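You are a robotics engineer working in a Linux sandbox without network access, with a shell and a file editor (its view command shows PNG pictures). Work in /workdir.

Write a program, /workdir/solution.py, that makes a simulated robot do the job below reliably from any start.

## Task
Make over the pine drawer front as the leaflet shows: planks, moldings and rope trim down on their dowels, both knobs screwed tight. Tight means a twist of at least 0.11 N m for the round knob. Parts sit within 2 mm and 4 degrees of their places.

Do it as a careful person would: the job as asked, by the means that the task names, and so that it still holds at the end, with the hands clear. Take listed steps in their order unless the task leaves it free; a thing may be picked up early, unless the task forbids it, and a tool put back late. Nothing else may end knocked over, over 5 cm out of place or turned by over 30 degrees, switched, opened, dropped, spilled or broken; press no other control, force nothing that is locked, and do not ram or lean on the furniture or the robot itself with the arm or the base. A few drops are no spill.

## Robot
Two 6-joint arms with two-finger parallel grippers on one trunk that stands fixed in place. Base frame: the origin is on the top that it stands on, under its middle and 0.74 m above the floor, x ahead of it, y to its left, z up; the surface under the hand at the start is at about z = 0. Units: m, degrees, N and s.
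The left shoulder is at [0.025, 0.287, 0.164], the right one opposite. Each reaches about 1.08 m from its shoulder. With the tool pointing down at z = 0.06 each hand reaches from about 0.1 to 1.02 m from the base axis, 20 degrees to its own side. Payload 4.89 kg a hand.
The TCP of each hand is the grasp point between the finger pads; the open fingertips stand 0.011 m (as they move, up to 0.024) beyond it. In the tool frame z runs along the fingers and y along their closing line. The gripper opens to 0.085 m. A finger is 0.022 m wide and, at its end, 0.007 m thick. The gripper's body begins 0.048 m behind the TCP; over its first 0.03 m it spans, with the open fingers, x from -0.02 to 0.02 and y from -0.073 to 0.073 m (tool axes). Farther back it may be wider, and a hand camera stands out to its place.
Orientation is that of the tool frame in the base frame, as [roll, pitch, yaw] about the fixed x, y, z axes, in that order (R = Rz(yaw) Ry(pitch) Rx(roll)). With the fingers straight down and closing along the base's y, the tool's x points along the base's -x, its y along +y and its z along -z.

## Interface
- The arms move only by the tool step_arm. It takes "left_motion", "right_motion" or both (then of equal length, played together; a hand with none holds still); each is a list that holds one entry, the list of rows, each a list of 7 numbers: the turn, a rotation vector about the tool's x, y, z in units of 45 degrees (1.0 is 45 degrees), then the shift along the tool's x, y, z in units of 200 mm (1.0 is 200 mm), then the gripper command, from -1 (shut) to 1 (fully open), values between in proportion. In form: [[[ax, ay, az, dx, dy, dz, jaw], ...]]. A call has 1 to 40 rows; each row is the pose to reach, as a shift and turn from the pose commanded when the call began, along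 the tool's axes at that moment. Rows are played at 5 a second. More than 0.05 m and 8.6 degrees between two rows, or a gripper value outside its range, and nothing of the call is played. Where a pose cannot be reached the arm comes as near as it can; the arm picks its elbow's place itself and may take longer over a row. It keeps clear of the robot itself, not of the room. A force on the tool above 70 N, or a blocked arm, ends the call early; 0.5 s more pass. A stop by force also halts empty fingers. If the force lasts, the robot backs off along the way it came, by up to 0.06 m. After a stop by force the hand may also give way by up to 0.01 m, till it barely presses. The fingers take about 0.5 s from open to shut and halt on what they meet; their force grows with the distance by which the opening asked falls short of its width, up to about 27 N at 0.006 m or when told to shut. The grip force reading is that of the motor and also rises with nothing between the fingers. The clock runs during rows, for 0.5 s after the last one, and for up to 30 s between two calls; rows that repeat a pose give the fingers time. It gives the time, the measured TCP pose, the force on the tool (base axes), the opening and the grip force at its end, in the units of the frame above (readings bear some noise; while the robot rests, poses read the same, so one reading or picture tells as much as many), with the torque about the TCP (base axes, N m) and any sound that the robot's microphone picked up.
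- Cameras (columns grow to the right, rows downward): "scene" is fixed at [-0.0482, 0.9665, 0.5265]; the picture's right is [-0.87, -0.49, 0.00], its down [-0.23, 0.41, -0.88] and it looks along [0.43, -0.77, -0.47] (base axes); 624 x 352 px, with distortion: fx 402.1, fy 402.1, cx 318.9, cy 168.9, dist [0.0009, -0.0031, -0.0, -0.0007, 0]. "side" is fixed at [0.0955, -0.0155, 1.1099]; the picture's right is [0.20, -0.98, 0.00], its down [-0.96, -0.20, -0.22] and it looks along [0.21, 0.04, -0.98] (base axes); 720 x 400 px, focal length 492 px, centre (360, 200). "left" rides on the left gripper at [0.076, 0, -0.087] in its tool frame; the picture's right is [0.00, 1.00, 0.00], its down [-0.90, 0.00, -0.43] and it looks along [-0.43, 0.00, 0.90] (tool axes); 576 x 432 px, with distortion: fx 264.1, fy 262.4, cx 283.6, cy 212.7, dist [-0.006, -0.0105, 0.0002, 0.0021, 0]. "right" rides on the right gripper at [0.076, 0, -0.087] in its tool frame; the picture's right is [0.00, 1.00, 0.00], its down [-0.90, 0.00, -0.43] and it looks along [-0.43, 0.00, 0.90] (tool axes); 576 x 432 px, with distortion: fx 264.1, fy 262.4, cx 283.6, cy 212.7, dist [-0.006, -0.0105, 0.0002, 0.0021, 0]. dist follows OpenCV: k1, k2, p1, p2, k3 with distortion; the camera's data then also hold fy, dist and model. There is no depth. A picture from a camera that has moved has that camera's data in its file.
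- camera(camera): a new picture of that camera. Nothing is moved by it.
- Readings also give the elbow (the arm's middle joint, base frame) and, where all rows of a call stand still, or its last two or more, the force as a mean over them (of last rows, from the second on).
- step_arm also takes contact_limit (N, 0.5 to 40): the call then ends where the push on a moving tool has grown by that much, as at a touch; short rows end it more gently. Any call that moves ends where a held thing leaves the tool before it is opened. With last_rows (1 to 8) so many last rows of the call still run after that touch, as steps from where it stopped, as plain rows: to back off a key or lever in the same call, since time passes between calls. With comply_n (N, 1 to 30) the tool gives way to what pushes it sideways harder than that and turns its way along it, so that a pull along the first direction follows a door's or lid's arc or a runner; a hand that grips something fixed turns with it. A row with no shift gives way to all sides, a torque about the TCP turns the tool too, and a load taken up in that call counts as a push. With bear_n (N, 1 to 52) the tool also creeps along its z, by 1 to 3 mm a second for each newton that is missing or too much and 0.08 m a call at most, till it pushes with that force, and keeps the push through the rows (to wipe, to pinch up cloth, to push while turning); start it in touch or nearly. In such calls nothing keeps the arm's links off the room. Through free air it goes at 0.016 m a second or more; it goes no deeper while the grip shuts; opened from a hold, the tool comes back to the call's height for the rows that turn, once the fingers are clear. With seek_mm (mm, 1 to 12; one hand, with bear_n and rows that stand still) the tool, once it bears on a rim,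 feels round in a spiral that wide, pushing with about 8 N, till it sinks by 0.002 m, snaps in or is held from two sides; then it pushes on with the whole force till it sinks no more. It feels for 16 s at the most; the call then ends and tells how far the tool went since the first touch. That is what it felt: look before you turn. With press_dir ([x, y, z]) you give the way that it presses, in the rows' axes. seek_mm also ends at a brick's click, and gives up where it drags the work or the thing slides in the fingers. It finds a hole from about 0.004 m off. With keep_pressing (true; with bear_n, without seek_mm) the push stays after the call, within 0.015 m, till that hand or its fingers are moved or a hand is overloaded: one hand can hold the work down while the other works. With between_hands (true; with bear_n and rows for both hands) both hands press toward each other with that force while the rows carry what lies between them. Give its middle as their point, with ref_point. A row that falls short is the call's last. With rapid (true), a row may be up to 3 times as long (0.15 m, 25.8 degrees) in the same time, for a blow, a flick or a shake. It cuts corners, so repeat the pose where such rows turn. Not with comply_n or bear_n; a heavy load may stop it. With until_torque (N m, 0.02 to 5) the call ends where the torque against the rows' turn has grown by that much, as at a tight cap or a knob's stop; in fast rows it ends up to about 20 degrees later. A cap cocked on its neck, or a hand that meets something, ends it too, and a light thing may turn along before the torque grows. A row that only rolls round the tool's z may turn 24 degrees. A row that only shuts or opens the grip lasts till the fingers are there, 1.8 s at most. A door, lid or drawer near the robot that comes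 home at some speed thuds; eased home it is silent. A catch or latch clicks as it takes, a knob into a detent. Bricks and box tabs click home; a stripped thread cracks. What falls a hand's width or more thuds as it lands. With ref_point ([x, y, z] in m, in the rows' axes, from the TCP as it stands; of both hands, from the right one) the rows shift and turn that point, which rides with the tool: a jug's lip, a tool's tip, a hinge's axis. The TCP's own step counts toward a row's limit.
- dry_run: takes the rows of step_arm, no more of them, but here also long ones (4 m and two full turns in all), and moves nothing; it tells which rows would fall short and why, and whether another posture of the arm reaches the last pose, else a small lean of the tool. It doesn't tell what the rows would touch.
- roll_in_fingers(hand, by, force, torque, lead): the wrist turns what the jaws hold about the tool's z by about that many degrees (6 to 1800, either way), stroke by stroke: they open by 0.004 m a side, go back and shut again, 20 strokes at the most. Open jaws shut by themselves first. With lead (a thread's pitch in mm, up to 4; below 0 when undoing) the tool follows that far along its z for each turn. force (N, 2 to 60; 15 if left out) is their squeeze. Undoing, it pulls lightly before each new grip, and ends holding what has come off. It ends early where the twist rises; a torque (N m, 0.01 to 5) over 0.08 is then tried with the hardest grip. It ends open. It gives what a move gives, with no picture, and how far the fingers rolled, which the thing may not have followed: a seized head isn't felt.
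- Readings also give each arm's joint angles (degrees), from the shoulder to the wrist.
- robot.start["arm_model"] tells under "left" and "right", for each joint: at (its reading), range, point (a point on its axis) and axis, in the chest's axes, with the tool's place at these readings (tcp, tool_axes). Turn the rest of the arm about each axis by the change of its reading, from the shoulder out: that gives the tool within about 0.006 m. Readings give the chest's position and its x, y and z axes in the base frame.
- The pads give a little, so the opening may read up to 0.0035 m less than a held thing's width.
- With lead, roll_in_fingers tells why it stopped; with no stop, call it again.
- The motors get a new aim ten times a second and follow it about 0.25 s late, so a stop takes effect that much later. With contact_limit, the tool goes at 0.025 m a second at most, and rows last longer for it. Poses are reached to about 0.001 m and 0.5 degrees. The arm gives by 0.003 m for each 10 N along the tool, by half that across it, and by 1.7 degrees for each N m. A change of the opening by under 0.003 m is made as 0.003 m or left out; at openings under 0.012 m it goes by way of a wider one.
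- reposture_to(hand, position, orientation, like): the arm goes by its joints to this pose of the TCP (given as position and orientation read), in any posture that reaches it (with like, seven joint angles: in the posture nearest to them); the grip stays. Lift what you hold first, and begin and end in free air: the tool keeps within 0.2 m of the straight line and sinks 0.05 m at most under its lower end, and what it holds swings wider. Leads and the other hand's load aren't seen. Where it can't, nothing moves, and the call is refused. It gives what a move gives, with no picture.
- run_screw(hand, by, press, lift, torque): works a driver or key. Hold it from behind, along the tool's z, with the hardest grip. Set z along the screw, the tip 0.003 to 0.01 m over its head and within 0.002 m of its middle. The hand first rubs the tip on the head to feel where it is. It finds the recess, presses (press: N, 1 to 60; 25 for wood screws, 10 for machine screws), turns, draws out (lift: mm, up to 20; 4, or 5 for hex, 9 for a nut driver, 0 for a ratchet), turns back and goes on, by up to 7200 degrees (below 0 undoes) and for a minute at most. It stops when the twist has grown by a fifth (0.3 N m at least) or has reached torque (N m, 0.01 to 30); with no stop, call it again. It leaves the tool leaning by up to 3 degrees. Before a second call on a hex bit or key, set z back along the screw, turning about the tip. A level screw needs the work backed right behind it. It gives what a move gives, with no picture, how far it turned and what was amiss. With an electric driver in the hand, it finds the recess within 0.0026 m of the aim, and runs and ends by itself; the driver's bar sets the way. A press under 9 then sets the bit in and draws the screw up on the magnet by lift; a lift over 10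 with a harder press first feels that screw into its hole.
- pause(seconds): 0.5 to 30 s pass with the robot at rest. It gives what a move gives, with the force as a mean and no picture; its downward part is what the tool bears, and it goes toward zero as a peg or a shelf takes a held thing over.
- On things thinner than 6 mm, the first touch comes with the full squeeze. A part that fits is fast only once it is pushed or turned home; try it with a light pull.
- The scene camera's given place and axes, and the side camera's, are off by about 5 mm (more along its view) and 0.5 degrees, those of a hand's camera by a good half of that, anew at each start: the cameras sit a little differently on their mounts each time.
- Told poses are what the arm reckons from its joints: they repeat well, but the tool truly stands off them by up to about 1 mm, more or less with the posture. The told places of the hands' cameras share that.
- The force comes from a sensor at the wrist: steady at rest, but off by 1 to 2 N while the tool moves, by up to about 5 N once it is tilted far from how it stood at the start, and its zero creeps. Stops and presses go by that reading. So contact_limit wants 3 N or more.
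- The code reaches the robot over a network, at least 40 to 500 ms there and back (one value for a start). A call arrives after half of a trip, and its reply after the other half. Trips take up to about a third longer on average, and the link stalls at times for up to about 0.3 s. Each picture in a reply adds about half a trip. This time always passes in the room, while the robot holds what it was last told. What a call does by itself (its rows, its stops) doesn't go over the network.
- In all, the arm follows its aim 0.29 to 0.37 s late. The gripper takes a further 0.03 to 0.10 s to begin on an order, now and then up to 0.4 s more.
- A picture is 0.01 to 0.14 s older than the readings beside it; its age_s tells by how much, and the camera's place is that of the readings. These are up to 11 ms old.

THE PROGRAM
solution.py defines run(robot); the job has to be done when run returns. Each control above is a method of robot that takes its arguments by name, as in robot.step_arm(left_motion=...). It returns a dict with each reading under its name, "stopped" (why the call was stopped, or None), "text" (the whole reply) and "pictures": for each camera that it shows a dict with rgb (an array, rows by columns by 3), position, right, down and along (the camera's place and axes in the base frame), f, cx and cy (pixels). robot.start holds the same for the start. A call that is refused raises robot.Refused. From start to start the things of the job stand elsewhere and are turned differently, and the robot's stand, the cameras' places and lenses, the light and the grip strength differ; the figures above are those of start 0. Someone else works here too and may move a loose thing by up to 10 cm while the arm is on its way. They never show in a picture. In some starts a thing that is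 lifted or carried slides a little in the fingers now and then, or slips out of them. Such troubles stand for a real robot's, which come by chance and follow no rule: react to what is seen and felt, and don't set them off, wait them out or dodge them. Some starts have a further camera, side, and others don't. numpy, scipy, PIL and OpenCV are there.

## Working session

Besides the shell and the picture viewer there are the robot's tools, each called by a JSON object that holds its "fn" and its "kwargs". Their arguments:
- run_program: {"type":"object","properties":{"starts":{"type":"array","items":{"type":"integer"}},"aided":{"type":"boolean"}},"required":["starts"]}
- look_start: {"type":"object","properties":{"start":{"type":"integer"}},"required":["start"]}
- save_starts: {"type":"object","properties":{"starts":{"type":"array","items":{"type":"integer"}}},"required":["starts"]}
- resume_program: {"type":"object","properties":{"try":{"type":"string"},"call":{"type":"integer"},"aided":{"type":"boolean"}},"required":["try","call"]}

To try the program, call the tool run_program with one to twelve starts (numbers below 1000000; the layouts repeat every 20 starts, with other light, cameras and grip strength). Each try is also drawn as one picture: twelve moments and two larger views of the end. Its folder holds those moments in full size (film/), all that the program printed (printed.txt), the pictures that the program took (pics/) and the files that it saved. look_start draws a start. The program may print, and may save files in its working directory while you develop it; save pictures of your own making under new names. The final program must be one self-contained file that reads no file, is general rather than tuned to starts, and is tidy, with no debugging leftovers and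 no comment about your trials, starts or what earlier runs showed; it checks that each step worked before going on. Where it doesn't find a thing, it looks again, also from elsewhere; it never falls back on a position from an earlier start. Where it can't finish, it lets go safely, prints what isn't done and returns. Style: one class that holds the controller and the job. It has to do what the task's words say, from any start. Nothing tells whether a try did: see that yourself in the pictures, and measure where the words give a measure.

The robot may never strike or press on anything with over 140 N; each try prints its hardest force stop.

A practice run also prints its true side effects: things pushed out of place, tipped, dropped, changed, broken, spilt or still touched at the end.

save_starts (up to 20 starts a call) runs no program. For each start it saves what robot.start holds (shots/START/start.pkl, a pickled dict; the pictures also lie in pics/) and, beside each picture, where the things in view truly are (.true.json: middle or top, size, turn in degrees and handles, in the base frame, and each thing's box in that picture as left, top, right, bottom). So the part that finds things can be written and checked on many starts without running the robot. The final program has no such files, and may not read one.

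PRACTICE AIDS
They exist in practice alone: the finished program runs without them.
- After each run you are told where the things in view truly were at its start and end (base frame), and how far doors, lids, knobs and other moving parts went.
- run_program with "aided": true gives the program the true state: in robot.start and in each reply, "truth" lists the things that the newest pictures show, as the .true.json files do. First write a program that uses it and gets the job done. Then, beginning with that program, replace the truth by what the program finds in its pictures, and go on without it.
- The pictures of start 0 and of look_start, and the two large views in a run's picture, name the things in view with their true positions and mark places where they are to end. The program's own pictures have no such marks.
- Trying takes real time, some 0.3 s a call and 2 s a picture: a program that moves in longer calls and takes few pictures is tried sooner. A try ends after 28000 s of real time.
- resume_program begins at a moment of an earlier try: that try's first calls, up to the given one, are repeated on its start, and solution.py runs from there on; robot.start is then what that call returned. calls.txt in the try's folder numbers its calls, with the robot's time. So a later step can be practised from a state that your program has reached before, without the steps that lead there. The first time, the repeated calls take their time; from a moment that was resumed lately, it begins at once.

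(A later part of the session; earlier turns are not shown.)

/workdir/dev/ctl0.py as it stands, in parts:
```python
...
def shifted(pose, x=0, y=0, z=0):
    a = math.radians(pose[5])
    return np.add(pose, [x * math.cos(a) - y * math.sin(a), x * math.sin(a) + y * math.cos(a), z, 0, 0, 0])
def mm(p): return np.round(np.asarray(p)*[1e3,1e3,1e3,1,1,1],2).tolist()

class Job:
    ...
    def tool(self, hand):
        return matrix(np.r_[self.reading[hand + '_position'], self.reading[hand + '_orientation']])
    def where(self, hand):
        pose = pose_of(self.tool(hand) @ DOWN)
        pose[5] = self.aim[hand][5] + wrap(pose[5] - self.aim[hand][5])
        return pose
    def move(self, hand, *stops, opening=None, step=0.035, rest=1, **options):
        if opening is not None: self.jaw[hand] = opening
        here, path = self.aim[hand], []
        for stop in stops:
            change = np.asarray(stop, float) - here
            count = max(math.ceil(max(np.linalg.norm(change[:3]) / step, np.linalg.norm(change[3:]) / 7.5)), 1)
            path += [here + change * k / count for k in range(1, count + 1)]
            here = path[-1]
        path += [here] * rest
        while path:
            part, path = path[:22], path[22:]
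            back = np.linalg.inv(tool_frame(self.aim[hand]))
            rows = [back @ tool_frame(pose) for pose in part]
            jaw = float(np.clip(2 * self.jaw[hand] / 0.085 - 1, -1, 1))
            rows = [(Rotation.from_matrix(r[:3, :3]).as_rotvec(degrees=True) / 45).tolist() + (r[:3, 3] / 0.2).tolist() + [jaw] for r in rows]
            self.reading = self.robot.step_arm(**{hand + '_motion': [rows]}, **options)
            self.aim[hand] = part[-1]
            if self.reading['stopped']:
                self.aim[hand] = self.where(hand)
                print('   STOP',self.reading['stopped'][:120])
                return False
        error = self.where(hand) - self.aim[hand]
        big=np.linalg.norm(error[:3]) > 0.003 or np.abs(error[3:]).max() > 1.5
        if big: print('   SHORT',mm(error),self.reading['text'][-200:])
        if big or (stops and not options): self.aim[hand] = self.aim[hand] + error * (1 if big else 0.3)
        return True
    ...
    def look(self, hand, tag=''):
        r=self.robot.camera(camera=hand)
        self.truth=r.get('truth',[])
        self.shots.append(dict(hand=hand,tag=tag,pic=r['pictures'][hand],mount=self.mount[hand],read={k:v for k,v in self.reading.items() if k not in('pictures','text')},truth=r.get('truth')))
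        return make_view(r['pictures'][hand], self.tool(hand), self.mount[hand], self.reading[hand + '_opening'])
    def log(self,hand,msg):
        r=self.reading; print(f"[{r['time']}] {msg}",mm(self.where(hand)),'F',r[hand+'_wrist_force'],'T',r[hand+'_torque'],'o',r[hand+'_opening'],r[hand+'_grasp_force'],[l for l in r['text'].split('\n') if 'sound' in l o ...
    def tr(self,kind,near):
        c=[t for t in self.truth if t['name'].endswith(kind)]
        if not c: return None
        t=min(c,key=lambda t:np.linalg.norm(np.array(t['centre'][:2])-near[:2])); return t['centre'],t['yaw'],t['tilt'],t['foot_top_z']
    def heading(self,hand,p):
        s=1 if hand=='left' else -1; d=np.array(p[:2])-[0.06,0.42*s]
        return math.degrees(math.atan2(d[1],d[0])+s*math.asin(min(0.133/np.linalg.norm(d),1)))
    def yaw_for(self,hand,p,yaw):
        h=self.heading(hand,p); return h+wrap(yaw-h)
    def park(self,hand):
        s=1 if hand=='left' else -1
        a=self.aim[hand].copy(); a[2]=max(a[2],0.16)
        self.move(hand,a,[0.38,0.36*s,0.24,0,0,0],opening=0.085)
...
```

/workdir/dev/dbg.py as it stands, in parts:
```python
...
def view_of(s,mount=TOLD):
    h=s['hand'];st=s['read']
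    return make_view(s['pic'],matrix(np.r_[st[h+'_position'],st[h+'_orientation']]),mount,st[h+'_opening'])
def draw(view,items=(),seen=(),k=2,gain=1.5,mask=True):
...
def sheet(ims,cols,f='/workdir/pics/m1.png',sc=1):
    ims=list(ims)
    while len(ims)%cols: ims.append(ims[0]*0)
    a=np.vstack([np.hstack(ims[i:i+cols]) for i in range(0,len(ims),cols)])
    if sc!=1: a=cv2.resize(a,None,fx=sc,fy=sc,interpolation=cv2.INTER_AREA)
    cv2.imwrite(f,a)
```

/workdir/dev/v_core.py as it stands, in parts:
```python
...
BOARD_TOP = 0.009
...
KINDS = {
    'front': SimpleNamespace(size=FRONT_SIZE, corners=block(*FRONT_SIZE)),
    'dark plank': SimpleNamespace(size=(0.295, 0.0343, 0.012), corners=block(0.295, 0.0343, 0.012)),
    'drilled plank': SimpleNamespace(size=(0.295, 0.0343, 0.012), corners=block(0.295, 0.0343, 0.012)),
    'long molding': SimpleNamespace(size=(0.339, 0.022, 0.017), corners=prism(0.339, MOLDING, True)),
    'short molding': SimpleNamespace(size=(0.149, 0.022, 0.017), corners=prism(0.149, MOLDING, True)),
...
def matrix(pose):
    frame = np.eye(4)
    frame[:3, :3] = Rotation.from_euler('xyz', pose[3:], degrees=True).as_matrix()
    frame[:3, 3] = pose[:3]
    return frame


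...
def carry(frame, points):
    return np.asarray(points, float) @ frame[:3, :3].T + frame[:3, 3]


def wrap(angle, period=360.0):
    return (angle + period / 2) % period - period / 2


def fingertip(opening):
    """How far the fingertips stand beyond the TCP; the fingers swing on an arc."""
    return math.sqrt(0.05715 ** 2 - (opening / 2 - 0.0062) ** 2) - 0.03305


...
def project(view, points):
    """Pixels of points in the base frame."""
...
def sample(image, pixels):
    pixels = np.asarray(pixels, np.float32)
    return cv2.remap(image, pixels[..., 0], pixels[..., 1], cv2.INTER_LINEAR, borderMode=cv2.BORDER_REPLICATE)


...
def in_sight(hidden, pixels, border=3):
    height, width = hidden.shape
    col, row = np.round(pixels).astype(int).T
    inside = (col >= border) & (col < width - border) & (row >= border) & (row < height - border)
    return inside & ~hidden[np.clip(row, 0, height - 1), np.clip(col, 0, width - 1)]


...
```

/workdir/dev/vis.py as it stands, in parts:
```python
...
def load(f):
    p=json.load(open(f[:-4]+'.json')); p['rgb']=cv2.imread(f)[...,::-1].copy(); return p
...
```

View /workdir/runs/005_start1/film.png

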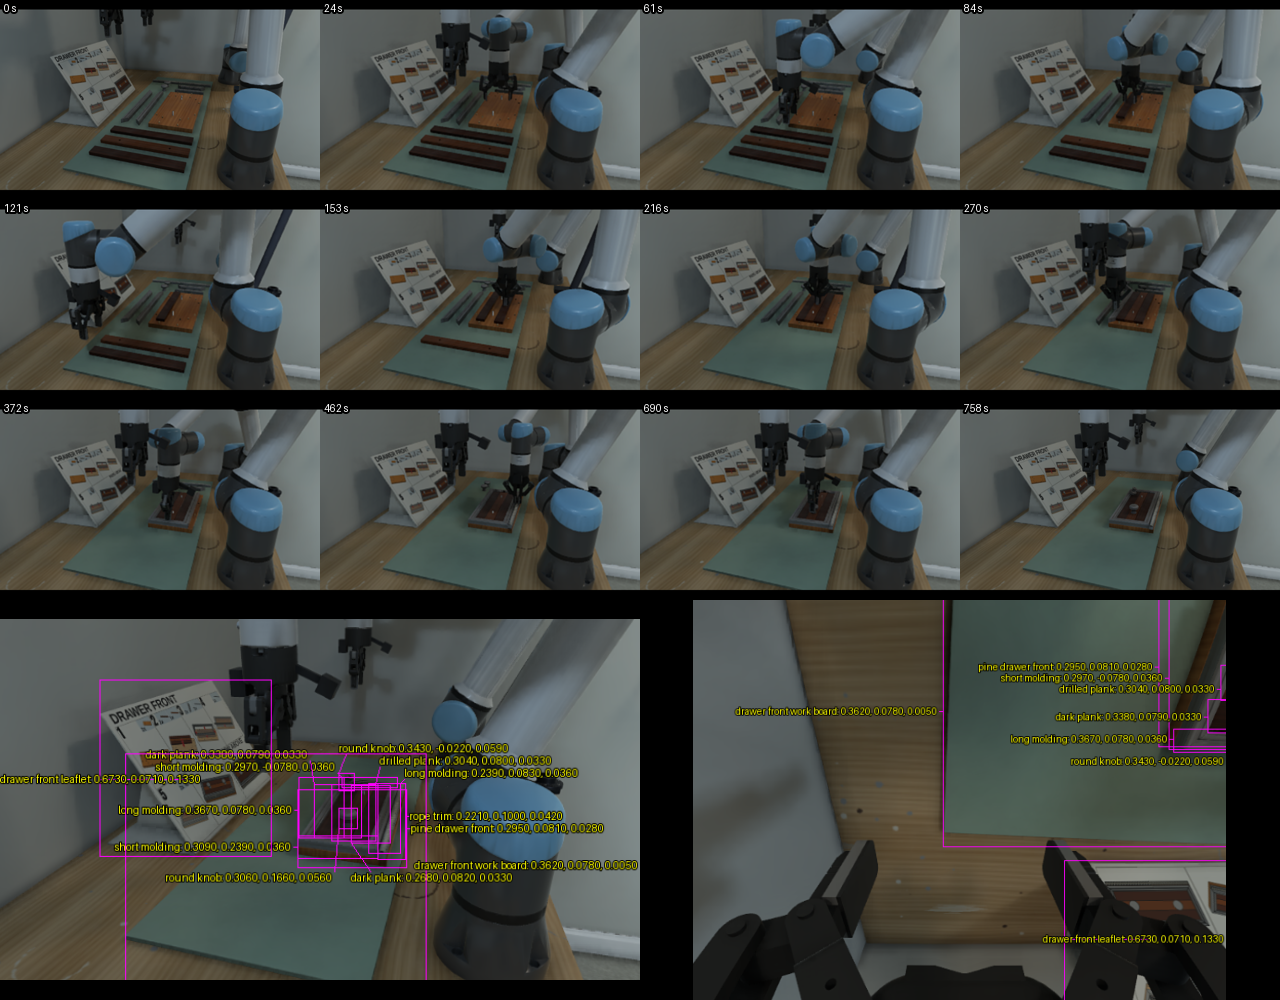

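```bash
cd /workdir/dev; cat > t9.py <<'E'
from dbg import *
S=pickle.load(open('../runs/005_start1/shots.pkl','rb'))
for i,s in enumerate(S):
    if i>44:
        k=[ (t['centre'],t['tilt']) for t in (s['truth'] or []) if 'knob' in t['name']]
        print(i,s['tag'],s['read']['time'],s['read'][s['hand']+'_position'],s['read'][s['hand']+'_opening'],k)
idx=[i for i,s in enumerate(S) if s['tag'] in('pick knob','stud','hover knob','down knob')]
sheet([draw(view_of(S[i],S[i]['mount']),k=1,mask=False,gain=2) for i in idx],4,sc=0.8)
E
python t9.py; grep -n "" ../runs/005_start1/calls.txt | sed -n '370,396p' | cut -c1-200
```

```text
45 pressed long molding 285.1 [0.3701, 0.0768, 0.1305] 0.0703 [([0.415, -0.146, 0.026], 0), ([0.412, -0.208, 0.026], 0)]
46 pick long molding 287.7 [0.4348, 0.2333, 0.0983] 0.0703 [([0.415, -0.146, 0.026], 0), ([0.412, -0.208, 0.026], 0)]
47 pick long molding 290.1 [0.4272, 0.0734, 0.0985] 0.0703 [([0.415, -0.146, 0.026], 0), ([0.412, -0.208, 0.026], 0)]
48 grip long molding 294.6 [0.4286, 0.0748, 0.0416] 0.0216 [([0.415, -0.146, 0.026], 0), ([0.412, -0.208, 0.026], 0)]
49 lift long molding 296.4 [0.4284, 0.0744, 0.1017] 0.0216 [([0.415, -0.146, 0.026], 0), ([0.412, -0.208, 0.026], 0)]
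50 front 299.0 [0.239, 0.0141, 0.1144] 0.0216 [([0.415, -0.146, 0.026], 0), ([0.412, -0.208, 0.026], 0)]
51 hover long molding 307.7 [0.2419, 0.0842, 0.0713] 0.0216 [([0.415, -0.146, 0.026], 0), ([0.412, -0.208, 0.026], 0)]
52 down long molding 310.0 [0.2419, 0.0844, 0.0633] 0.0216 [([0.415, -0.146, 0.026], 0), ([0.412, -0.208, 0.026], 0)]
53 released long molding 313.0 [0.242, 0.0843, 0.1197] 0.0305 [([0.415, -0.146, 0.026], 0), ([0.412, -0.208, 0.026], 0)]
54 pressed long molding 337.9 [0.2419, 0.0835, 0.1292] 0.0703 [([0.415, -0.146, 0.026], 0), ([0.412, -0.207, 0.026], 0)]
55 pick short molding 342.1 [0.28, -0.138, 0.0981] 0.0703 [([0.415, -0.146, 0.026], 0), ([0.412, -0.207, 0.026], 0)]
56 grip short molding 348.0 [0.2822, -0.1384, 0.0421] 0.0216 [([0.415, -0.146, 0.026], 0), ([0.412, -0.207, 0.026], 0)]
57 lift short molding 350.0 [0.2817, -0.1383, 0.1019] 0.0216 [([0.415, -0.146, 0.026], 0), ([0.412, -0.207, 0.026], 0)]
58 front 353.6 [0.3134, 0.2397, 0.1161] 0.0216 [([0.415, -0.146, 0.026], 0), ([0.412, -0.207, 0.026], 0)]
59 hover short molding 362.0 [0.3144, 0.2391, 0.0714] 0.0216 [([0.415, -0.146, 0.026], 0), ([0.412, -0.207, 0.026], 0)]
60 down short molding 364.3 [0.3146, 0.2399, 0.0636] 0.0216 [([0.415, -0.146, 0.026], 0), ([0.412, -0.207, 0.026], 0)]
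61 released short molding 367.4 [0.3152, 0.24, 0.1196] 0.0305 [([0.415, -0.146, 0.026], 0), ([0.412, -0.207, 0.026], 0)]
62 pressed short molding 391.1 [0.3141, 0.2399, 0.1304] 0.0703 [([0.415, -0.146, 0.026], 0), ([0.412, -0.207, 0.026], 0)]
63 pick short molding 395.2 [0.2749, -0.1934, 0.0986] 0.0703 [([0.415, -0.146, 0.026], 0), ([0.412, -0.207, 0.026], 0)]
64 grip short molding 405.4 [0.2793, -0.1934, 0.0419] 0.0216 [([0.415, -0.146, 0.026], 0), ([0.412, -0.207, 0.026], 0)]
65 lift short molding 407.4 [0.2794, -0.1933, 0.1016] 0.0216 [([0.415, -0.146, 0.026], 0), ([0.412, -0.207, 0.026], 0)]
66 front 409.6 [0.298, -0.0768, 0.1148] 0.0216 [([0.415, -0.146, 0.026], 0), ([0.412, -0.207, 0.026], 0)]
67 hover short molding 415.1 [0.2979, -0.0775, 0.0724] 0.0216 [([0.415, -0.146, 0.026], 0), ([0.412, -0.207, 0.026], 0)]
68 down short molding 416.7 [0.2979, -0.0772, 0.0703] 0.0216 [([0.415, -0.146, 0.026], 0), ([0.412, -0.207, 0.026], 0)]
69 released short molding 419.8 [0.297, -0.0778, 0.1198] 0.0305 [([0.415, -0.146, 0.026], 0), ([0.412, -0.207, 0.026], 0)]
70 pressed short molding 441.8 [0.298, -0.0778, 0.1302] 0.0703 [([0.415, -0.146, 0.026], 0), ([0.412, -0.207, 0.026], 0)]
71 pick rope trim 445.2 [0.504, -0.275, 0.0983] 0.0703 [([0.415, -0.146, 0.026], 0), ([0.412, -0.207, 0.026], 0)]
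72 pick rope trim 447.6 [0.3441, -0.2674, 0.0975] 0.0703 [([0.415, -0.146, 0.026], 0), ([0.412, -0.207, 0.026], 0)]
73 grip rope trim 452.1 [0.3283, -0.2666, 0.0451] 0.0079 [([0.415, -0.146, 0.026], 0), ([0.412, -0.207, 0.026], 0)]
74 lift rope trim 454.1 [0.3282, -0.2664, 0.1054] 0.0079 [([0.415, -0.146, 0.026], 0), ([0.412, -0.207, 0.026], 0)]
75 front 457.9 [0.218, 0.0153, 0.1178] 0.0079 [([0.415, -0.146, 0.026], 0), ([0.412, -0.207, 0.026], 0)]
76 hover rope trim 466.6 [0.2227, 0.0864, 0.0756] 0.0079 [([0.415, -0.146, 0.026], 0), ([0.412, -0.207, 0.026], 0)]
77 down rope trim 468.8 [0.223, 0.0857, 0.0699] 0.0079 [([0.415, -0.146, 0.026], 0), ([0.412, -0.207, 0.026], 0)]
78 released rope trim 471.8 [0.2223, 0.0859, 0.1233] 0.0221 [([0.415, -0.146, 0.026], 0), ([0.412, -0.207, 0.026], 0)]
79 pressed rope trim 493.5 [0.2222, 0.0855, 0.1334] 0.0703 [([0.415, -0.145, 0.026], 0), ([0.412, -0.207, 0.026], 0)]
80 pick knob 497.1 [0.4146, -0.1463, 0.1022] 0.0605 [([0.415, -0.145, 0.026], 0), ([0.412, -0.207, 0.026], 0)]
81 stud 512.2 [0.3502, 0.1663, 0.1087] 0.0353 [([0.348, 0.166, 0.09], 0), ([0.412, -0.207, 0.026], 0)]
82 hover knob 519.5 [0.3104, 0.166, 0.0913] 0.0353 [([0.308, 0.166, 0.073], 0), ([0.412, -0.207, 0.026], 0)]
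83 down knob 521.9 [0.3102, 0.1658, 0.081] 0.0353 [([0.308, 0.165, 0.062], 0), ([0.412, -0.207, 0.026], 0)]
84 rolled 577.7 [0.3091, 0.1659, 0.0802] 0.0521 [([0.308, 0.165, 0.06], 0), ([0.412, -0.207, 0.026], 0)]
85 rolled 633.8 [0.3086, 0.1656, 0.0788] 0.0521 [([0.307, 0.165, 0.058], 0), ([0.412, -0.207, 0.026], 0)]
86 rolled 689.6 [0.3074, 0.1665, 0.0779] 0.0521 [([0.307, 0.165, 0.056], 0), ([0.412, -0.207, 0.026], 0)]
87 rolled 703.3 [0.3074, 0.166, 0.0781] 0.0521 [([0.306, 0.166, 0.056], 0), ([0.412, -0.207, 0.026], 0)]
88 pick knob 709.4 [0.4132, -0.2074, 0.1021] 0.06 [([0.306, 0.166, 0.056], 0), ([0.412, -0.207, 0.026], 0)]
89 stud 720.3 [0.3416, -0.0033, 0.1078] 0.0331 [([0.306, 0.166, 0.056], 0), ([0.342, -0.004, 0.124], 3)]
90 hover knob 721.9 [0.3019, -0.0034, 0.0914] 0.0331 [([0.306, 0.166, 0.056], 0), ([0.303, -0.004, 0.108], 3)]
91 down knob 724.3 [0.3022, -0.0033, 0.0789] 0.0331 [([0.306, 0.166, 0.056], 0), ([0.303, -0.004, 0.096], 3)]
92 rolled 745.3 [0.3011, -0.0035, 0.075] 0.0 [([0.306, 0.166, 0.056], 0), ([0.343, -0.022, 0.059], 158)]
93 rolled 747.8 [0.3011, -0.0035, 0.075] 0.0 [([0.306, 0.166, 0.056], 0), ([0.343, -0.022, 0.059], 158)]
94 rolled 750.3 [0.3011, -0.0035, 0.0751] 0.0 [([0.306, 0.166, 0.056], 0), ([0.343, -0.022, 0.059], 158)]
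95 rolled 752.8 [0.3011, -0.0035, 0.0751] 0.0 [([0.306, 0.166, 0.056], 0), ([0.343, -0.022, 0.059], 158)]
370:370 703.3 s roll_in_fingers
371:371 703.5 s camera
372:372 705.0 s step_arm
373:373 709.4 s step_arm
374:374 709.5 s camera
375:375 710.8 s step_arm
376:376 712.0 s step_arm
377:377 713.4 s step_arm
378:378 715.0 s step_arm
379:379 716.5 s step_arm
380:380 720.3 s step_arm
381:381 720.4 s camera
382:382 721.9 s step_arm
383:383 722.0 s camera
384:384 724.3 s step_arm
385:385 724.4 s camera
386:386 745.3 s roll_in_fingers
387:387 745.4 s camera
388:388 747.8 s roll_in_fingers
389:389 747.9 s camera
390:390 750.3 s roll_in_fingers
391:391 750.4 s camera
392:392 752.8 s roll_in_fingers
393:393 752.9 s camera
394:394 754.4 s step_arm
395:395 757.9 s step_arm
```

View /workdir/pics/m1.png

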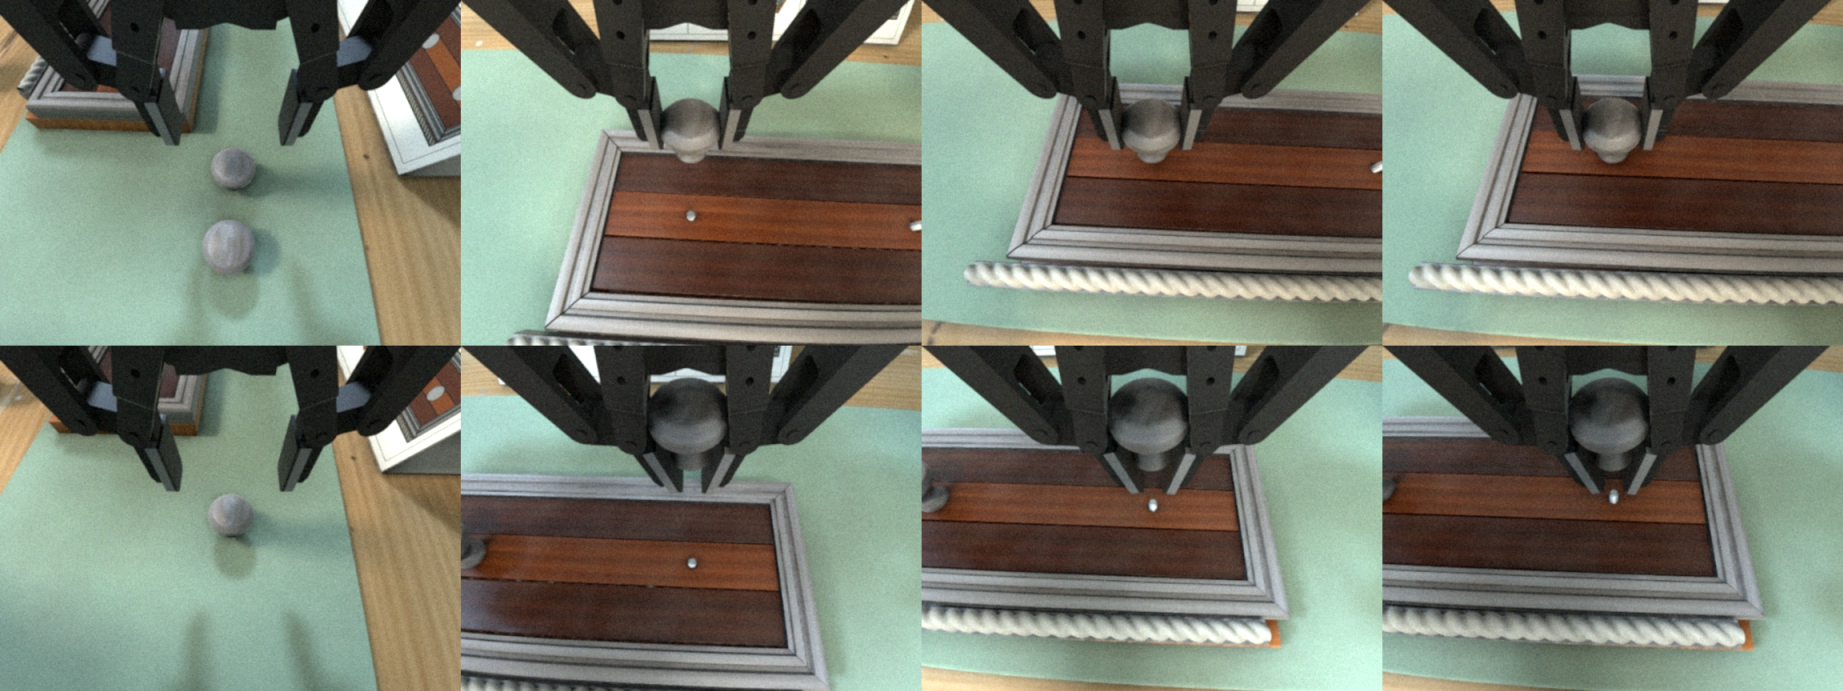

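```bash
cd /workdir/dev; cat > ex4.py <<'E'

class Ex(Job):
    def run(self):
        T=self.robot.start['truth']; hand='right'
        g=lambda n:sorted([np.array([*t['centre'][:2],BOARD_TOP,0,0,t['yaw']]) for t in T if t['name'].endswith(n)],key=lambda p:p[0]+p[1])
        for h in('left','right'):
            a=self.aim[h].copy(); a[0]=0.42; self.move(h,a); self.park(h)
        tip=fingertip(0.036)
        def rel(tag,pose):
            self.look(hand,tag); t=self.tr('knob',pose); w=self.where(hand)
            print('    ',tag,'rel',np.round((np.array(t[0])-w[:3])*1000,1).tolist(),'tilt',t[2],'o',self.reading[hand+'_opening'],self.reading[hand+'_grasp_force'])
            return t
        K=g('knob')
        for n,(t,o) in enumerate(((0.018,0.034),(0.021,0.034),(0.013,0.034),(0.021,0.0),(0.018,0.030),(0.013,0.0),(0.018,0.0),(0.024,0.0))):
            pose=K[n%2]; yaw=0
            at=lambda p,z:np.array([p[0],p[1],BOARD_TOP+z+tip,0,0,yaw])
            self.move(hand,at(pose,0.07),opening=0.052); self.look(hand); tr=self.tr('knob',pose); pose[:2]=tr[0][:2]
            print('trial',t,o,tr)
            if tr[2]>10: continue
            self.move(hand,at(pose,0.04),at(pose,t)); self.move(hand,opening=o,rest=3); rel('grip',pose)
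            self.move(hand,at(pose,t+0.04)); rel('lift',pose)
            yaw=90; self.move(hand,at(pose,t+0.04)); rel('turn',pose)
            yaw=0; self.move(hand,at(pose,t+0.02),at(pose,t+0.05),at(pose,t+0.02)); rel('more',pose)
            self.move(hand,at(pose,t-0.006),step=0.003,contact_limit=3); self.move(hand,opening=0.052,rest=2); self.move(hand,at(pose,0.07))
def run(robot):
    Ex(robot).run()
E
cat v_core.py ctl0.py ex4.py > ../solution.py; python - <<'E'
import pickle
for f,n in(('/workdir/runs/005_start1/shots.pkl','rope'),('/workdir/runs/003_start6/shots.pkl','rope')):
    S=pickle.load(open(f,'rb')); last=None
    for s in S:
        k=[(t['centre'],t['yaw']) for t in (s.get('truth') or []) if n in t['name']]
        if k and k!=last: print(s.get('tag'),s['read']['time'],k); last=k
E
```

```text
cal 12.3 [([0.344, -0.267, 0.017], -3.0)]
lift rope trim 454.1 [([0.344, -0.267, 0.077], -3.0)]
front 457.9 [([0.218, 0.031, 0.09], 87.0)]
hover rope trim 466.6 [([0.223, 0.102, 0.047], 87.0)]
down rope trim 468.8 [([0.223, 0.102, 0.042], 87.0)]
pressed rope trim 493.5 [([0.223, 0.102, 0.042], 88.0)]
down knob 521.9 [([0.222, 0.101, 0.042], 88.0)]
rolled 689.6 [([0.221, 0.1, 0.042], 88.0)]
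None 6.2 [([0.354, -0.276, 0.017], 0.0)]
None 201.8 [([0.358, -0.283, 0.017], 0.0)]
None 203.7 [([0.358, -0.276, 0.017], 0.0)]
None 206.0 [([0.358, -0.277, 0.229], 0.0)]
None 212.5 [([0.384, -0.102, 0.243], 0.0)]
None 222.1 [([0.38, -0.116, 0.23], 90.0)]
None 239.3 [([0.358, -0.276, 0.017], 0.0)]
```

{"fn": "run_program", "kwargs": {"starts": [1,4], "aided": true}}

```text
start 1: the program ran to its end; ended at 151 s after 104 calls; force stops 0; side effects: none; picture: runs/006_start1/film.png
truly, at the start (base frame, m): pine drawer front middle [0.297, 0.081, 0.028], turned -93.0 degrees; long molding middle [0.427, 0.074, 0.018], turned -93.0 degrees; long molding middle [0.481, 0.071, 0.018], turned 87.0 degrees; short molding middle [0.28, -0.138, 0.018], turned 177.0 degrees; short molding middle [0.277, -0.194, 0.018], turned -3.0 degrees; drilled plank middle [0.365, 0.373, 0.015], turned -3.0 degrees; dark plank middle [0.361, 0.306, 0.015], turned -3.0 degrees; dark plank middle [0.368, 0.44, 0.015], turned -3.0 degrees; rope trim middle [0.344, -0.267, 0.017], turned -3.0 degrees; round knob middle [0.415, -0.146, 0.026], turned -93.0 degrees; round knob middle [0.412, -0.208, 0.026], turned -93.0 degrees; drawer front leaflet middle [0.673, 0.071, 0.133], turned -90.0 degrees; drawer front work board middle [0.361, 0.077, 0.005], turned -93.0 degrees
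truly, at the end (base frame, m): pine drawer front middle [0.297, 0.081, 0.028], turned -93.0 degrees; long molding middle [0.427, 0.074, 0.018], turned -93.0 degrees; long molding middle [0.481, 0.071, 0.018], turned 87.0 degrees; short molding middle [0.28, -0.138, 0.018], turned 177.0 degrees; short molding middle [0.277, -0.194, 0.018], turned -3.0 degrees; drilled plank middle [0.365, 0.373, 0.015], turned -3.0 degrees; dark plank middle [0.361, 0.306, 0.015], turned -3.0 degrees; dark plank middle [0.368, 0.44, 0.015], turned -3.0 degrees; rope trim middle [0.344, -0.267, 0.017], turned -3.0 degrees; round knob middle [0.415, -0.146, 0.026], turned -93.0 degrees; round knob middle [0.436, -0.215, 0.025], turned -96.0 degrees; drawer front work board middle [0.361, 0.077, 0.005], turned -93.0 degrees; drawer front leaflet middle [0.673, 0.071, 0.133], turned -90.0 degrees
trial 0.021 0.034 ([0.415, -0.146, 0.026], -93.0, 0, [0.009, 0.044])
     grip rel [0.2, 0.5, -26.5] tilt 0 o 0.036 16.1
     lift rel [0.7, -0.2, -25.7] tilt 0 o 0.036 16.5
     turn rel [-1.3, 1.7, -26.3] tilt 0 o 0.036 16.3
     more rel [1.1, -0.4, -26.1] tilt 0 o 0.036 16.1
   STOP stopped in row 9 (right hand): the force on the tool changed by as much as was asked; the commanded pose now lies on the
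trial 0.013 0.034 ([0.412, -0.208, 0.026], -93.0, 0, [0.009, 0.044])
     grip rel [0.6, 0.1, -18.5] tilt 0 o 0.036 16.9
     lift rel [0.3, 0.3, -18.1] tilt 0 o 0.036 41.0
     turn rel [-1.1, 1.1, -18.3] tilt 1 o 0.036 40.9
     more rel [-0.2, 0.1, -18.2] tilt 1 o 0.036 40.9
   STOP stopped in row 10 (right hand): the force on the tool changed by as much as was asked; the commanded pose now lies on th
trial 0.021 0.0 ([0.415, -0.146, 0.026], -93.0, 0, [0.009, 0.044])
     grip rel [-0.1, 0.1, -26.2] tilt 0 o 0.036 42.2
     lift rel [0.9, -0.1, -26.7] tilt 0 o 0.036 42.1
     turn rel [-1.4, 1.4, -26.2] tilt 0 o 0.036 43.3
     more rel [0.0, -0.1, -26.9] tilt 0 o 0.036 42.3
   STOP stopped in row 9 (right hand): the force on the tool changed by as much as was asked; the commanded pose now lies on the
trial 0.018 0.03 ([0.412, -0.208, 0.026], -93.0, 0, [0.009, 0.044])
     grip rel [0.1, 0.2, -22.9] tilt 0 o 0.036 25.0
     lift rel [0.1, 0.2, -23.7] tilt 0 o 0.036 24.4
     turn rel [-0.7, 1.3, -23.5] tilt 0 o 0.036 24.6
   STOP stopped in row 11 (right hand): the held thing left the tool; the commanded pose is now the measured one
     more rel [23.2, -6.6, -48.9] tilt 73 o 0.03 0.1
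trial 0.013 0.0 ([0.415, -0.146, 0.026], -93.0, 0, [0.009, 0.044])
     grip rel [-0.2, 0.0, -18.1] tilt 0 o 0.036 42.0
     lift rel [0.1, -0.1, -18.7] tilt 0 o 0.036 43.0
     turn rel [-0.8, 0.8, -19.0] tilt 0 o 0.036 42.6
     more rel [-0.2, 0.3, -19.0] tilt 0 o 0.036 42.4
   STOP stopped in row 10 (right hand): the force on the tool changed by as much as was asked; the commanded pose now lies on th
trial 0.018 0.0 ([0.436, -0.215, 0.025], -96.0, 73, [-0.004, 0.054])
trial 0.024 0.0 ([0.415, -0.146, 0.026], -93.0, 0, [0.009, 0.044])
     grip rel [0.1, 0.1, -30.7] tilt 0 o 0.036 42.7
     lift rel [0.2, 0.0, -29.8] tilt 0 o 0.036 43.1
     turn rel [-0.9, 0.9, -30.3] tilt 0 o 0.036 42.4
     more rel [-0.1, -0.3, -30.0] tilt 0 o 0.036 42.4
   STOP stopped in row 9 (right hand): the force on the tool changed by as much as was asked; the commanded pose now lies on the

start 4: the program ran to its end; ended at 164 s after 116 calls; force stops 0; side effects: none; picture: runs/006_start4/film.png
truly, at the start (base frame, m): pine drawer front middle [0.325, 0.022, 0.028], turned -91.0 degrees; long molding middle [0.456, 0.021, 0.018], turned -91.0 degrees; long molding middle [0.509, 0.02, 0.018], turned 89.0 degrees; short molding middle [0.318, -0.198, 0.018], turned 179.0 degrees; short molding middle [0.317, -0.253, 0.018], turned -1.0 degrees; drilled plank middle [0.382, 0.317, 0.015], turned -1.0 degrees; dark plank middle [0.381, 0.25, 0.015], turned -1.0 degrees; dark plank middle [0.382, 0.384, 0.015], turned -1.0 degrees; rope trim middle [0.386, -0.324, 0.017], turned -1.0 degrees; round knob middle [0.453, -0.199, 0.026], turned -91.0 degrees; round knob middle [0.452, -0.261, 0.026], turned -91.0 degrees; drawer front leaflet middle [0.684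, 0.039, 0.133], turned -90.0 degrees; drawer front work board middle [0.39, 0.021, 0.005], turned -91.0 degrees
truly, at the end (base frame, m): pine drawer front middle [0.325, 0.022, 0.028], turned -91.0 degrees; long molding middle [0.456, 0.021, 0.018], turned -91.0 degrees; long molding middle [0.509, 0.02, 0.018], turned 89.0 degrees; short molding middle [0.318, -0.198, 0.018], turned 179.0 degrees; short molding middle [0.317, -0.253, 0.018], turned -1.0 degrees; drilled plank middle [0.382, 0.317, 0.015], turned -1.0 degrees; dark plank middle [0.381, 0.25, 0.015], turned -1.0 degrees; dark plank middle [0.382, 0.384, 0.015], turned -1.0 degrees; rope trim middle [0.386, -0.324, 0.017], turned -1.0 degrees; round knob middle [0.454, -0.202, 0.026], turned -89.0 degrees; round knob middle [0.456, -0.262, 0.026], turned -81.0 degrees; drawer front work board middle [0.39, 0.021, 0.005], turned -91.0 degrees; drawer front leaflet middle [0.684, 0.039, 0.133], turned -90.0 degrees
d; the commanded pose now lies on the
trial 0.013 0.034 ([0.455, -0.261, 0.026], -83.0, 0, [0.009, 0.044])
     grip rel [0.5, -0.7, -18.5] tilt 1 o 0.0355 28.7
     lift rel [1.1, 0.0, -18.7] tilt 1 o 0.0355 28.9
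     turn rel [0.1, 0.8, -18.7] tilt 0 o 0.0355 28.5
     more rel [0.6, 0.0, -18.8] tilt 1 o 0.0355 28.6
   STOP stopped in row 9 (right hand): the force on the tool changed by as much as was asked; the commanded pose now lies on the
trial 0.021 0.0 ([0.453, -0.2, 0.026], -90.0, 0, [0.009, 0.044])
     grip rel [-0.4, -0.3, -25.6] tilt 0 o 0.036 29.7
     lift rel [0.1, -0.1, -25.9] tilt 0 o 0.036 29.5
     turn rel [0.1, 0.1, -26.3] tilt 0 o 0.036 30.1
     more rel [0.0, 0.2, -25.4] tilt 0 o 0.036 29.7
   STOP stopped in row 9 (right hand): the force on the tool changed by as much as was asked; the commanded pose now lies on the
trial 0.018 0.03 ([0.456, -0.262, 0.026], -82.0, 0, [0.009, 0.044])
     grip rel [0.3, -0.7, -23.9] tilt 0 o 0.0355 17.8
     lift rel [0.0, -0.4, -23.7] tilt 0 o 0.0355 17.9
     turn rel [-0.5, 0.1, -23.7] tilt 0 o 0.0355 18.4
     more rel [-0.3, -0.4, -23.8] tilt 0 o 0.0355 17.5
   STOP stopped in row 9 (right hand): the force on the tool changed by as much as was asked; the commanded pose now lies on the
trial 0.013 0.0 ([0.453, -0.201, 0.026], -90.0, 0, [0.009, 0.044])
     grip rel [0.0, 0.2, -17.8] tilt 0 o 0.036 29.0
     lift rel [-0.1, 0.0, -17.9] tilt 0 o 0.036 29.8
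     turn rel [-0.3, -1.0, -18.0] tilt 0 o 0.036 29.7
     more rel [-0.7, 0.1, -17.9] tilt 0 o 0.036 29.5
   STOP stopped in row 10 (right hand): the force on the tool changed by as much as was asked; the commanded pose now lies on th
trial 0.018 0.0 ([0.456, -0.262, 0.026], -82.0, 0, [0.009, 0.044])
     grip rel [0.0, -0.7, -22.8] tilt 0 o 0.0355 29.3
     lift rel [-0.3, 0.2, -23.3] tilt 0 o 0.0355 29.6
     turn rel [0.0, -1.0, -23.6] tilt 0 o 0.0355 29.7
     more rel [-0.2, -0.2, -22.9] tilt 0 o 0.0355 29.6
   STOP stopped in row 9 (right hand): the force on the tool changed by as much as was asked; the commanded pose now lies on the
trial 0.024 0.0 ([0.453, -0.201, 0.026], -89.0, 0, [0.009, 0.044])
     grip rel [0.4, -0.1, -28.8] tilt 1 o 0.0364 29.6
     lift rel [0.4, -0.1, -29.0] tilt 1 o 0.0364 30.3
     turn rel [0.2, 0.8, -29.6] tilt 1 o 0.0364 29.5
     more rel [0.6, -0.9, -29.4] tilt 1 o 0.0364 29.5
   STOP stopped in row 9 (right hand): the force on the tool changed by as much as was asked; the commanded pose now lies on the
```

```bash
cd /workdir/dev; cat > t10.py <<'E'
from dbg import *
S=pickle.load(open('../runs/005_start1/shots.pkl','rb'))
DOWN = np.diag([-1.0, 1.0, -1.0, 1.0])
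def strip(v,frame,kind,x0=-0.02,x1=0.11,res=0.0004):
    L,W,H=KINDS[kind].size
    xs=np.arange(-x1,-x0,res); ys=np.arange(-W/2+0.002,W/2-0.002,res)
    g=np.stack([*np.meshgrid(xs,ys),np.full((len(ys),len(xs)),H-0.001*('plank' not in kind))],-1)
    px=project(v,carry(frame,g))
    ok=in_sight(v.gripper,px.reshape(-1,2)).reshape(px.shape[:2])&(np.abs(g[...,0])<L/2-0.012)
    im=np.log(sample(v.image,px).sum(2)+10)
    return im,ok
def hp(im,ok):
    w=ok.astype(np.float32)
    b=lambda sx,sy:cv2.GaussianBlur(im*w,(0,0),sx,sigmaY=sy)/(cv2.GaussianBlur(w,(0,0),sx,sigmaY=sy)+1e-6)
    return (b(1.0,0.7)-b(10,0.7))*w
rows=[]
for i,s in enumerate(S):
    if s['tag'].startswith('grip '):
        kind=s['tag'][5:]; t={'dark plank':0.003,'drilled plank':0.006,'rope trim':0.012}.get(kind,0.009)
        held=matrix([0,0,-t-fingertip(KINDS[kind].size[1]),0,0,0])
        out=[]
        for j in (i,i+1,i+2,i+3):
            v=view_of(S[j],S[j]['mount']); im,ok=strip(v,v.tool@DOWN@held,kind); out.append((hp(im,ok),ok))
        rows+= [np.hstack([np.clip(128+o[0]*2500,0,255) for o in out]).astype(np.uint8),np.zeros((4,4*im.shape[1]),np.uint8)]
        a,oka=out[0]
        for b,okb in out[1:]:
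            sc=[]
            for d in range(-30,31):
                bb=np.roll(b,d,1); m=oka&np.roll(okb,d,1)
                sc.append((a*bb)[m].sum()/np.sqrt((a[m]**2).sum()*(bb[m]**2).sum()))
            sc=np.array(sc); k=sc.argmax(); far=np.abs(np.arange(61)-k)>7
            print(kind,'shift',(k-30)*0.4,'peak %.2f'%sc[k],'at 1.2mm %.2f'%sc[min(k+3,60)],'second %.2f'%sc[far].max())
cv2.imwrite('../pics/m1.png',np.vstack(rows))
E
python t10.py
```

```text
dark plank shift 0.0 peak 0.62 at 1.2mm 0.52 second 0.17
dark plank shift 0.4 peak 0.25 at 1.2mm 0.21 second 0.15
dark plank shift -0.8 peak 0.24 at 1.2mm 0.22 second 0.13
dark plank shift 0.0 peak 0.72 at 1.2mm 0.55 second 0.21
dark plank shift 0.0 peak 0.23 at 1.2mm 0.19 second 0.18
dark plank shift -0.4 peak 0.25 at 1.2mm 0.20 second 0.14
drilled plank shift 4.800000000000001 peak 0.42 at 1.2mm 0.28 second 0.28
drilled plank shift 4.0 peak 0.40 at 1.2mm 0.35 second 0.19
drilled plank shift 0.0 peak 0.70 at 1.2mm 0.43 second 0.05
long molding shift 0.0 peak 0.52 at 1.2mm 0.43 second 0.18
long molding shift 0.0 peak 0.59 at 1.2mm 0.48 second 0.28
long molding shift 0.0 peak 0.56 at 1.2mm 0.45 second 0.22
long molding shift 0.0 peak 0.66 at 1.2mm 0.56 second 0.25
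long molding shift 0.4 peak 0.53 at 1.2mm 0.48 second 0.29
long molding shift 0.0 peak 0.68 at 1.2mm 0.62 second 0.24
short molding shift 0.8 peak 0.52 at 1.2mm 0.45 second 0.39
short molding shift 1.2000000000000002 peak 0.49 at 1.2mm 0.45 second 0.24
short molding shift 0.0 peak 0.51 at 1.2mm 0.44 second 0.26
short molding shift 0.4 peak 0.73 at 1.2mm 0.65 second 0.39
short molding shift 0.0 peak 0.39 at 1.2mm 0.30 second 0.20
short molding shift -0.4 peak 0.55 at 1.2mm 0.45 second 0.33
rope trim shift 0.0 peak 0.94 at 1.2mm 0.68 second 0.48
rope trim shift -0.8 peak 0.61 at 1.2mm 0.47 second 0.51
rope trim shift -0.8 peak 0.69 at 1.2mm 0.58 second 0.55
```

View /workdir/pics/m1.png

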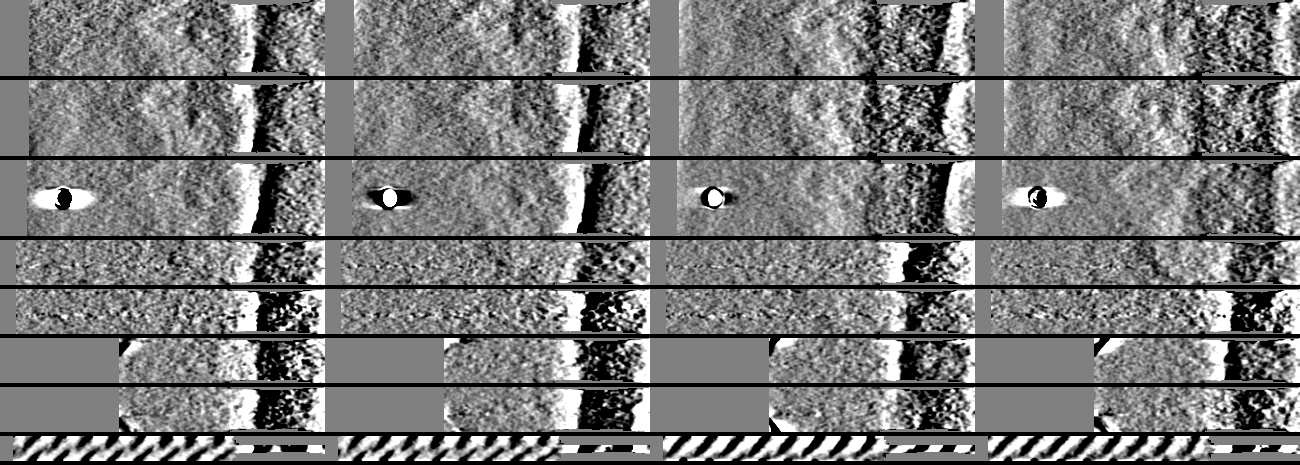

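```bash
cd /workdir/dev; cat > ex5.py <<'E'

class Ex(Job):
    def carry_test(self,hand,kind,pose,t,n=2):
        L,W,H=KINDS[kind].size; tip=fingertip(W)
        for rep in range(n):
            yaw=self.yaw_for(hand,pose,0); yaw=yaw+wrap(pose[5]-yaw,180)
            at=lambda p,z:np.array([p[0],p[1],BOARD_TOP+z+tip,0,0,yaw+wrap(p[5]-yaw,180)])
            up=self.aim[hand].copy(); up[2]=max(up[2],0.12)
            self.move(hand,up,at(pose,0.07),opening=W+0.014); self.look(hand,'pick '+kind); tr=self.tr(kind,pose)
            if tr is None or tr[2]>12: print(kind,'lies',tr); return
            if np.linalg.norm(pose[:2]-tr[0][:2])>0.004 and rep==0: print('MOVED',kind,mm(pose),tr)
            pose[:2]=tr[0][:2]; pose[5]=tr[1] if kind!='knob' else 0
            self.move(hand,at(pose,0.04),at(pose,t)); self.move(hand,opening=0,rest=3)
            def rel(tag):
                self.look(hand,tag+' '+kind); w=self.where(hand); t=self.tr(kind,w)
                if t is None: return np.full(5,99.)
                return np.r_[carry(np.linalg.inv(matrix(w)),t[0])*1000,wrap(t[1]-w[5],180),t[2]]
            r0=rel('grip'); o0=self.reading[hand+'_opening']; ev=[]
            if o0<0.004: print('missed',kind,r0); self.move(hand,at(pose,0.07),opening=0.06); continue
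            goal=at(pose,t+0.055); goal[:2]=0.5*goal[:2]+0.5*self.front[:2]; goal[5]+=45*(1 if self.heading(hand,pose)>yaw else -1)
            for tag,stops in (('out',[at(pose,t+0.055),goal]),('back',[at(pose,t+0.055),at(pose,t+0.012)])):
                ok=self.move(hand,*stops); r=rel(tag); d=r-r0
                if not ok or np.abs(d[:3]).max()>2.4 or abs(d[4])>1.5 and r[4]>1.5:
                    print('EVENT',kind,rep,tag,'t',self.reading['time'],'d',np.round(d,1).tolist(),'o',o0,self.reading[hand+'_opening'],self.reading[hand+'_grasp_force'],self.tr(kind,self.where(hand)),[l for l in self.reading['text'].split('\n') if 'thud' in l or 'sound' in l]); r0=r
                if not ok: break
            if ok: self.move(hand,at(pose,t-0.004),step=0.003,contact_limit=3)
            else: pose[:2]=self.where(hand)[:2]
            self.move(hand,opening=W+0.014,rest=2); self.move(hand,shifted(self.aim[hand],z=0.06))
            if not ok: self.look(hand,'dropped '+kind); print('   ends',self.tr(kind,pose)); return
    def run(self):
        T=self.robot.start['truth']
        g=lambda n:sorted([np.array([*t['centre'][:2],BOARD_TOP,0,0,t['yaw']]) for t in T if t['name'].endswith(n)],key=lambda p:p[0]+p[1])
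        self.front=g('front')[0]
        for h in('left','right'):
            a=self.aim[h].copy(); a[0]=0.42; self.move(h,a); self.park(h)
        for h,s in(('right',-1),('left',1)):
            for x,y in((0.46,0.36),(0.46,0.1),(0.3,0.1),(0.3,0.36)):
                self.move(h,[x,y*s+0.03,0.25,0,0,0],rest=2); self.look(h,'survey')
            self.park(h)
        self.carry_test('left','dark plank',g('dark plank')[0],0.003)
        self.carry_test('left','drilled plank',g('drilled plank')[0],0.006,1)
        self.park('left')
        self.carry_test('right','long molding',g('long molding')[0],0.009)
        self.carry_test('right','short molding',g('short molding')[1],0.009)
        self.carry_test('right','rope trim',g('rope trim')[0],0.012)
        self.carry_test('right','knob',g('knob')[1],0.018)
def run(robot):
    j=Ex(robot)
    try: j.run()
    finally: pickle.dump(j.shots,open('shots.pkl','wb'))
E
sed "s/print('   STOP',self.reading\['stopped'\]\[:120\])/'changed by' in self.reading['stopped'] or print('   STOP',self.reading['stopped'][:70])/" ctl0.py > /tmp/c.py; cat v_core.py /tmp/c.py ex5.py > ../solution.py
```

```text
(no output)
```

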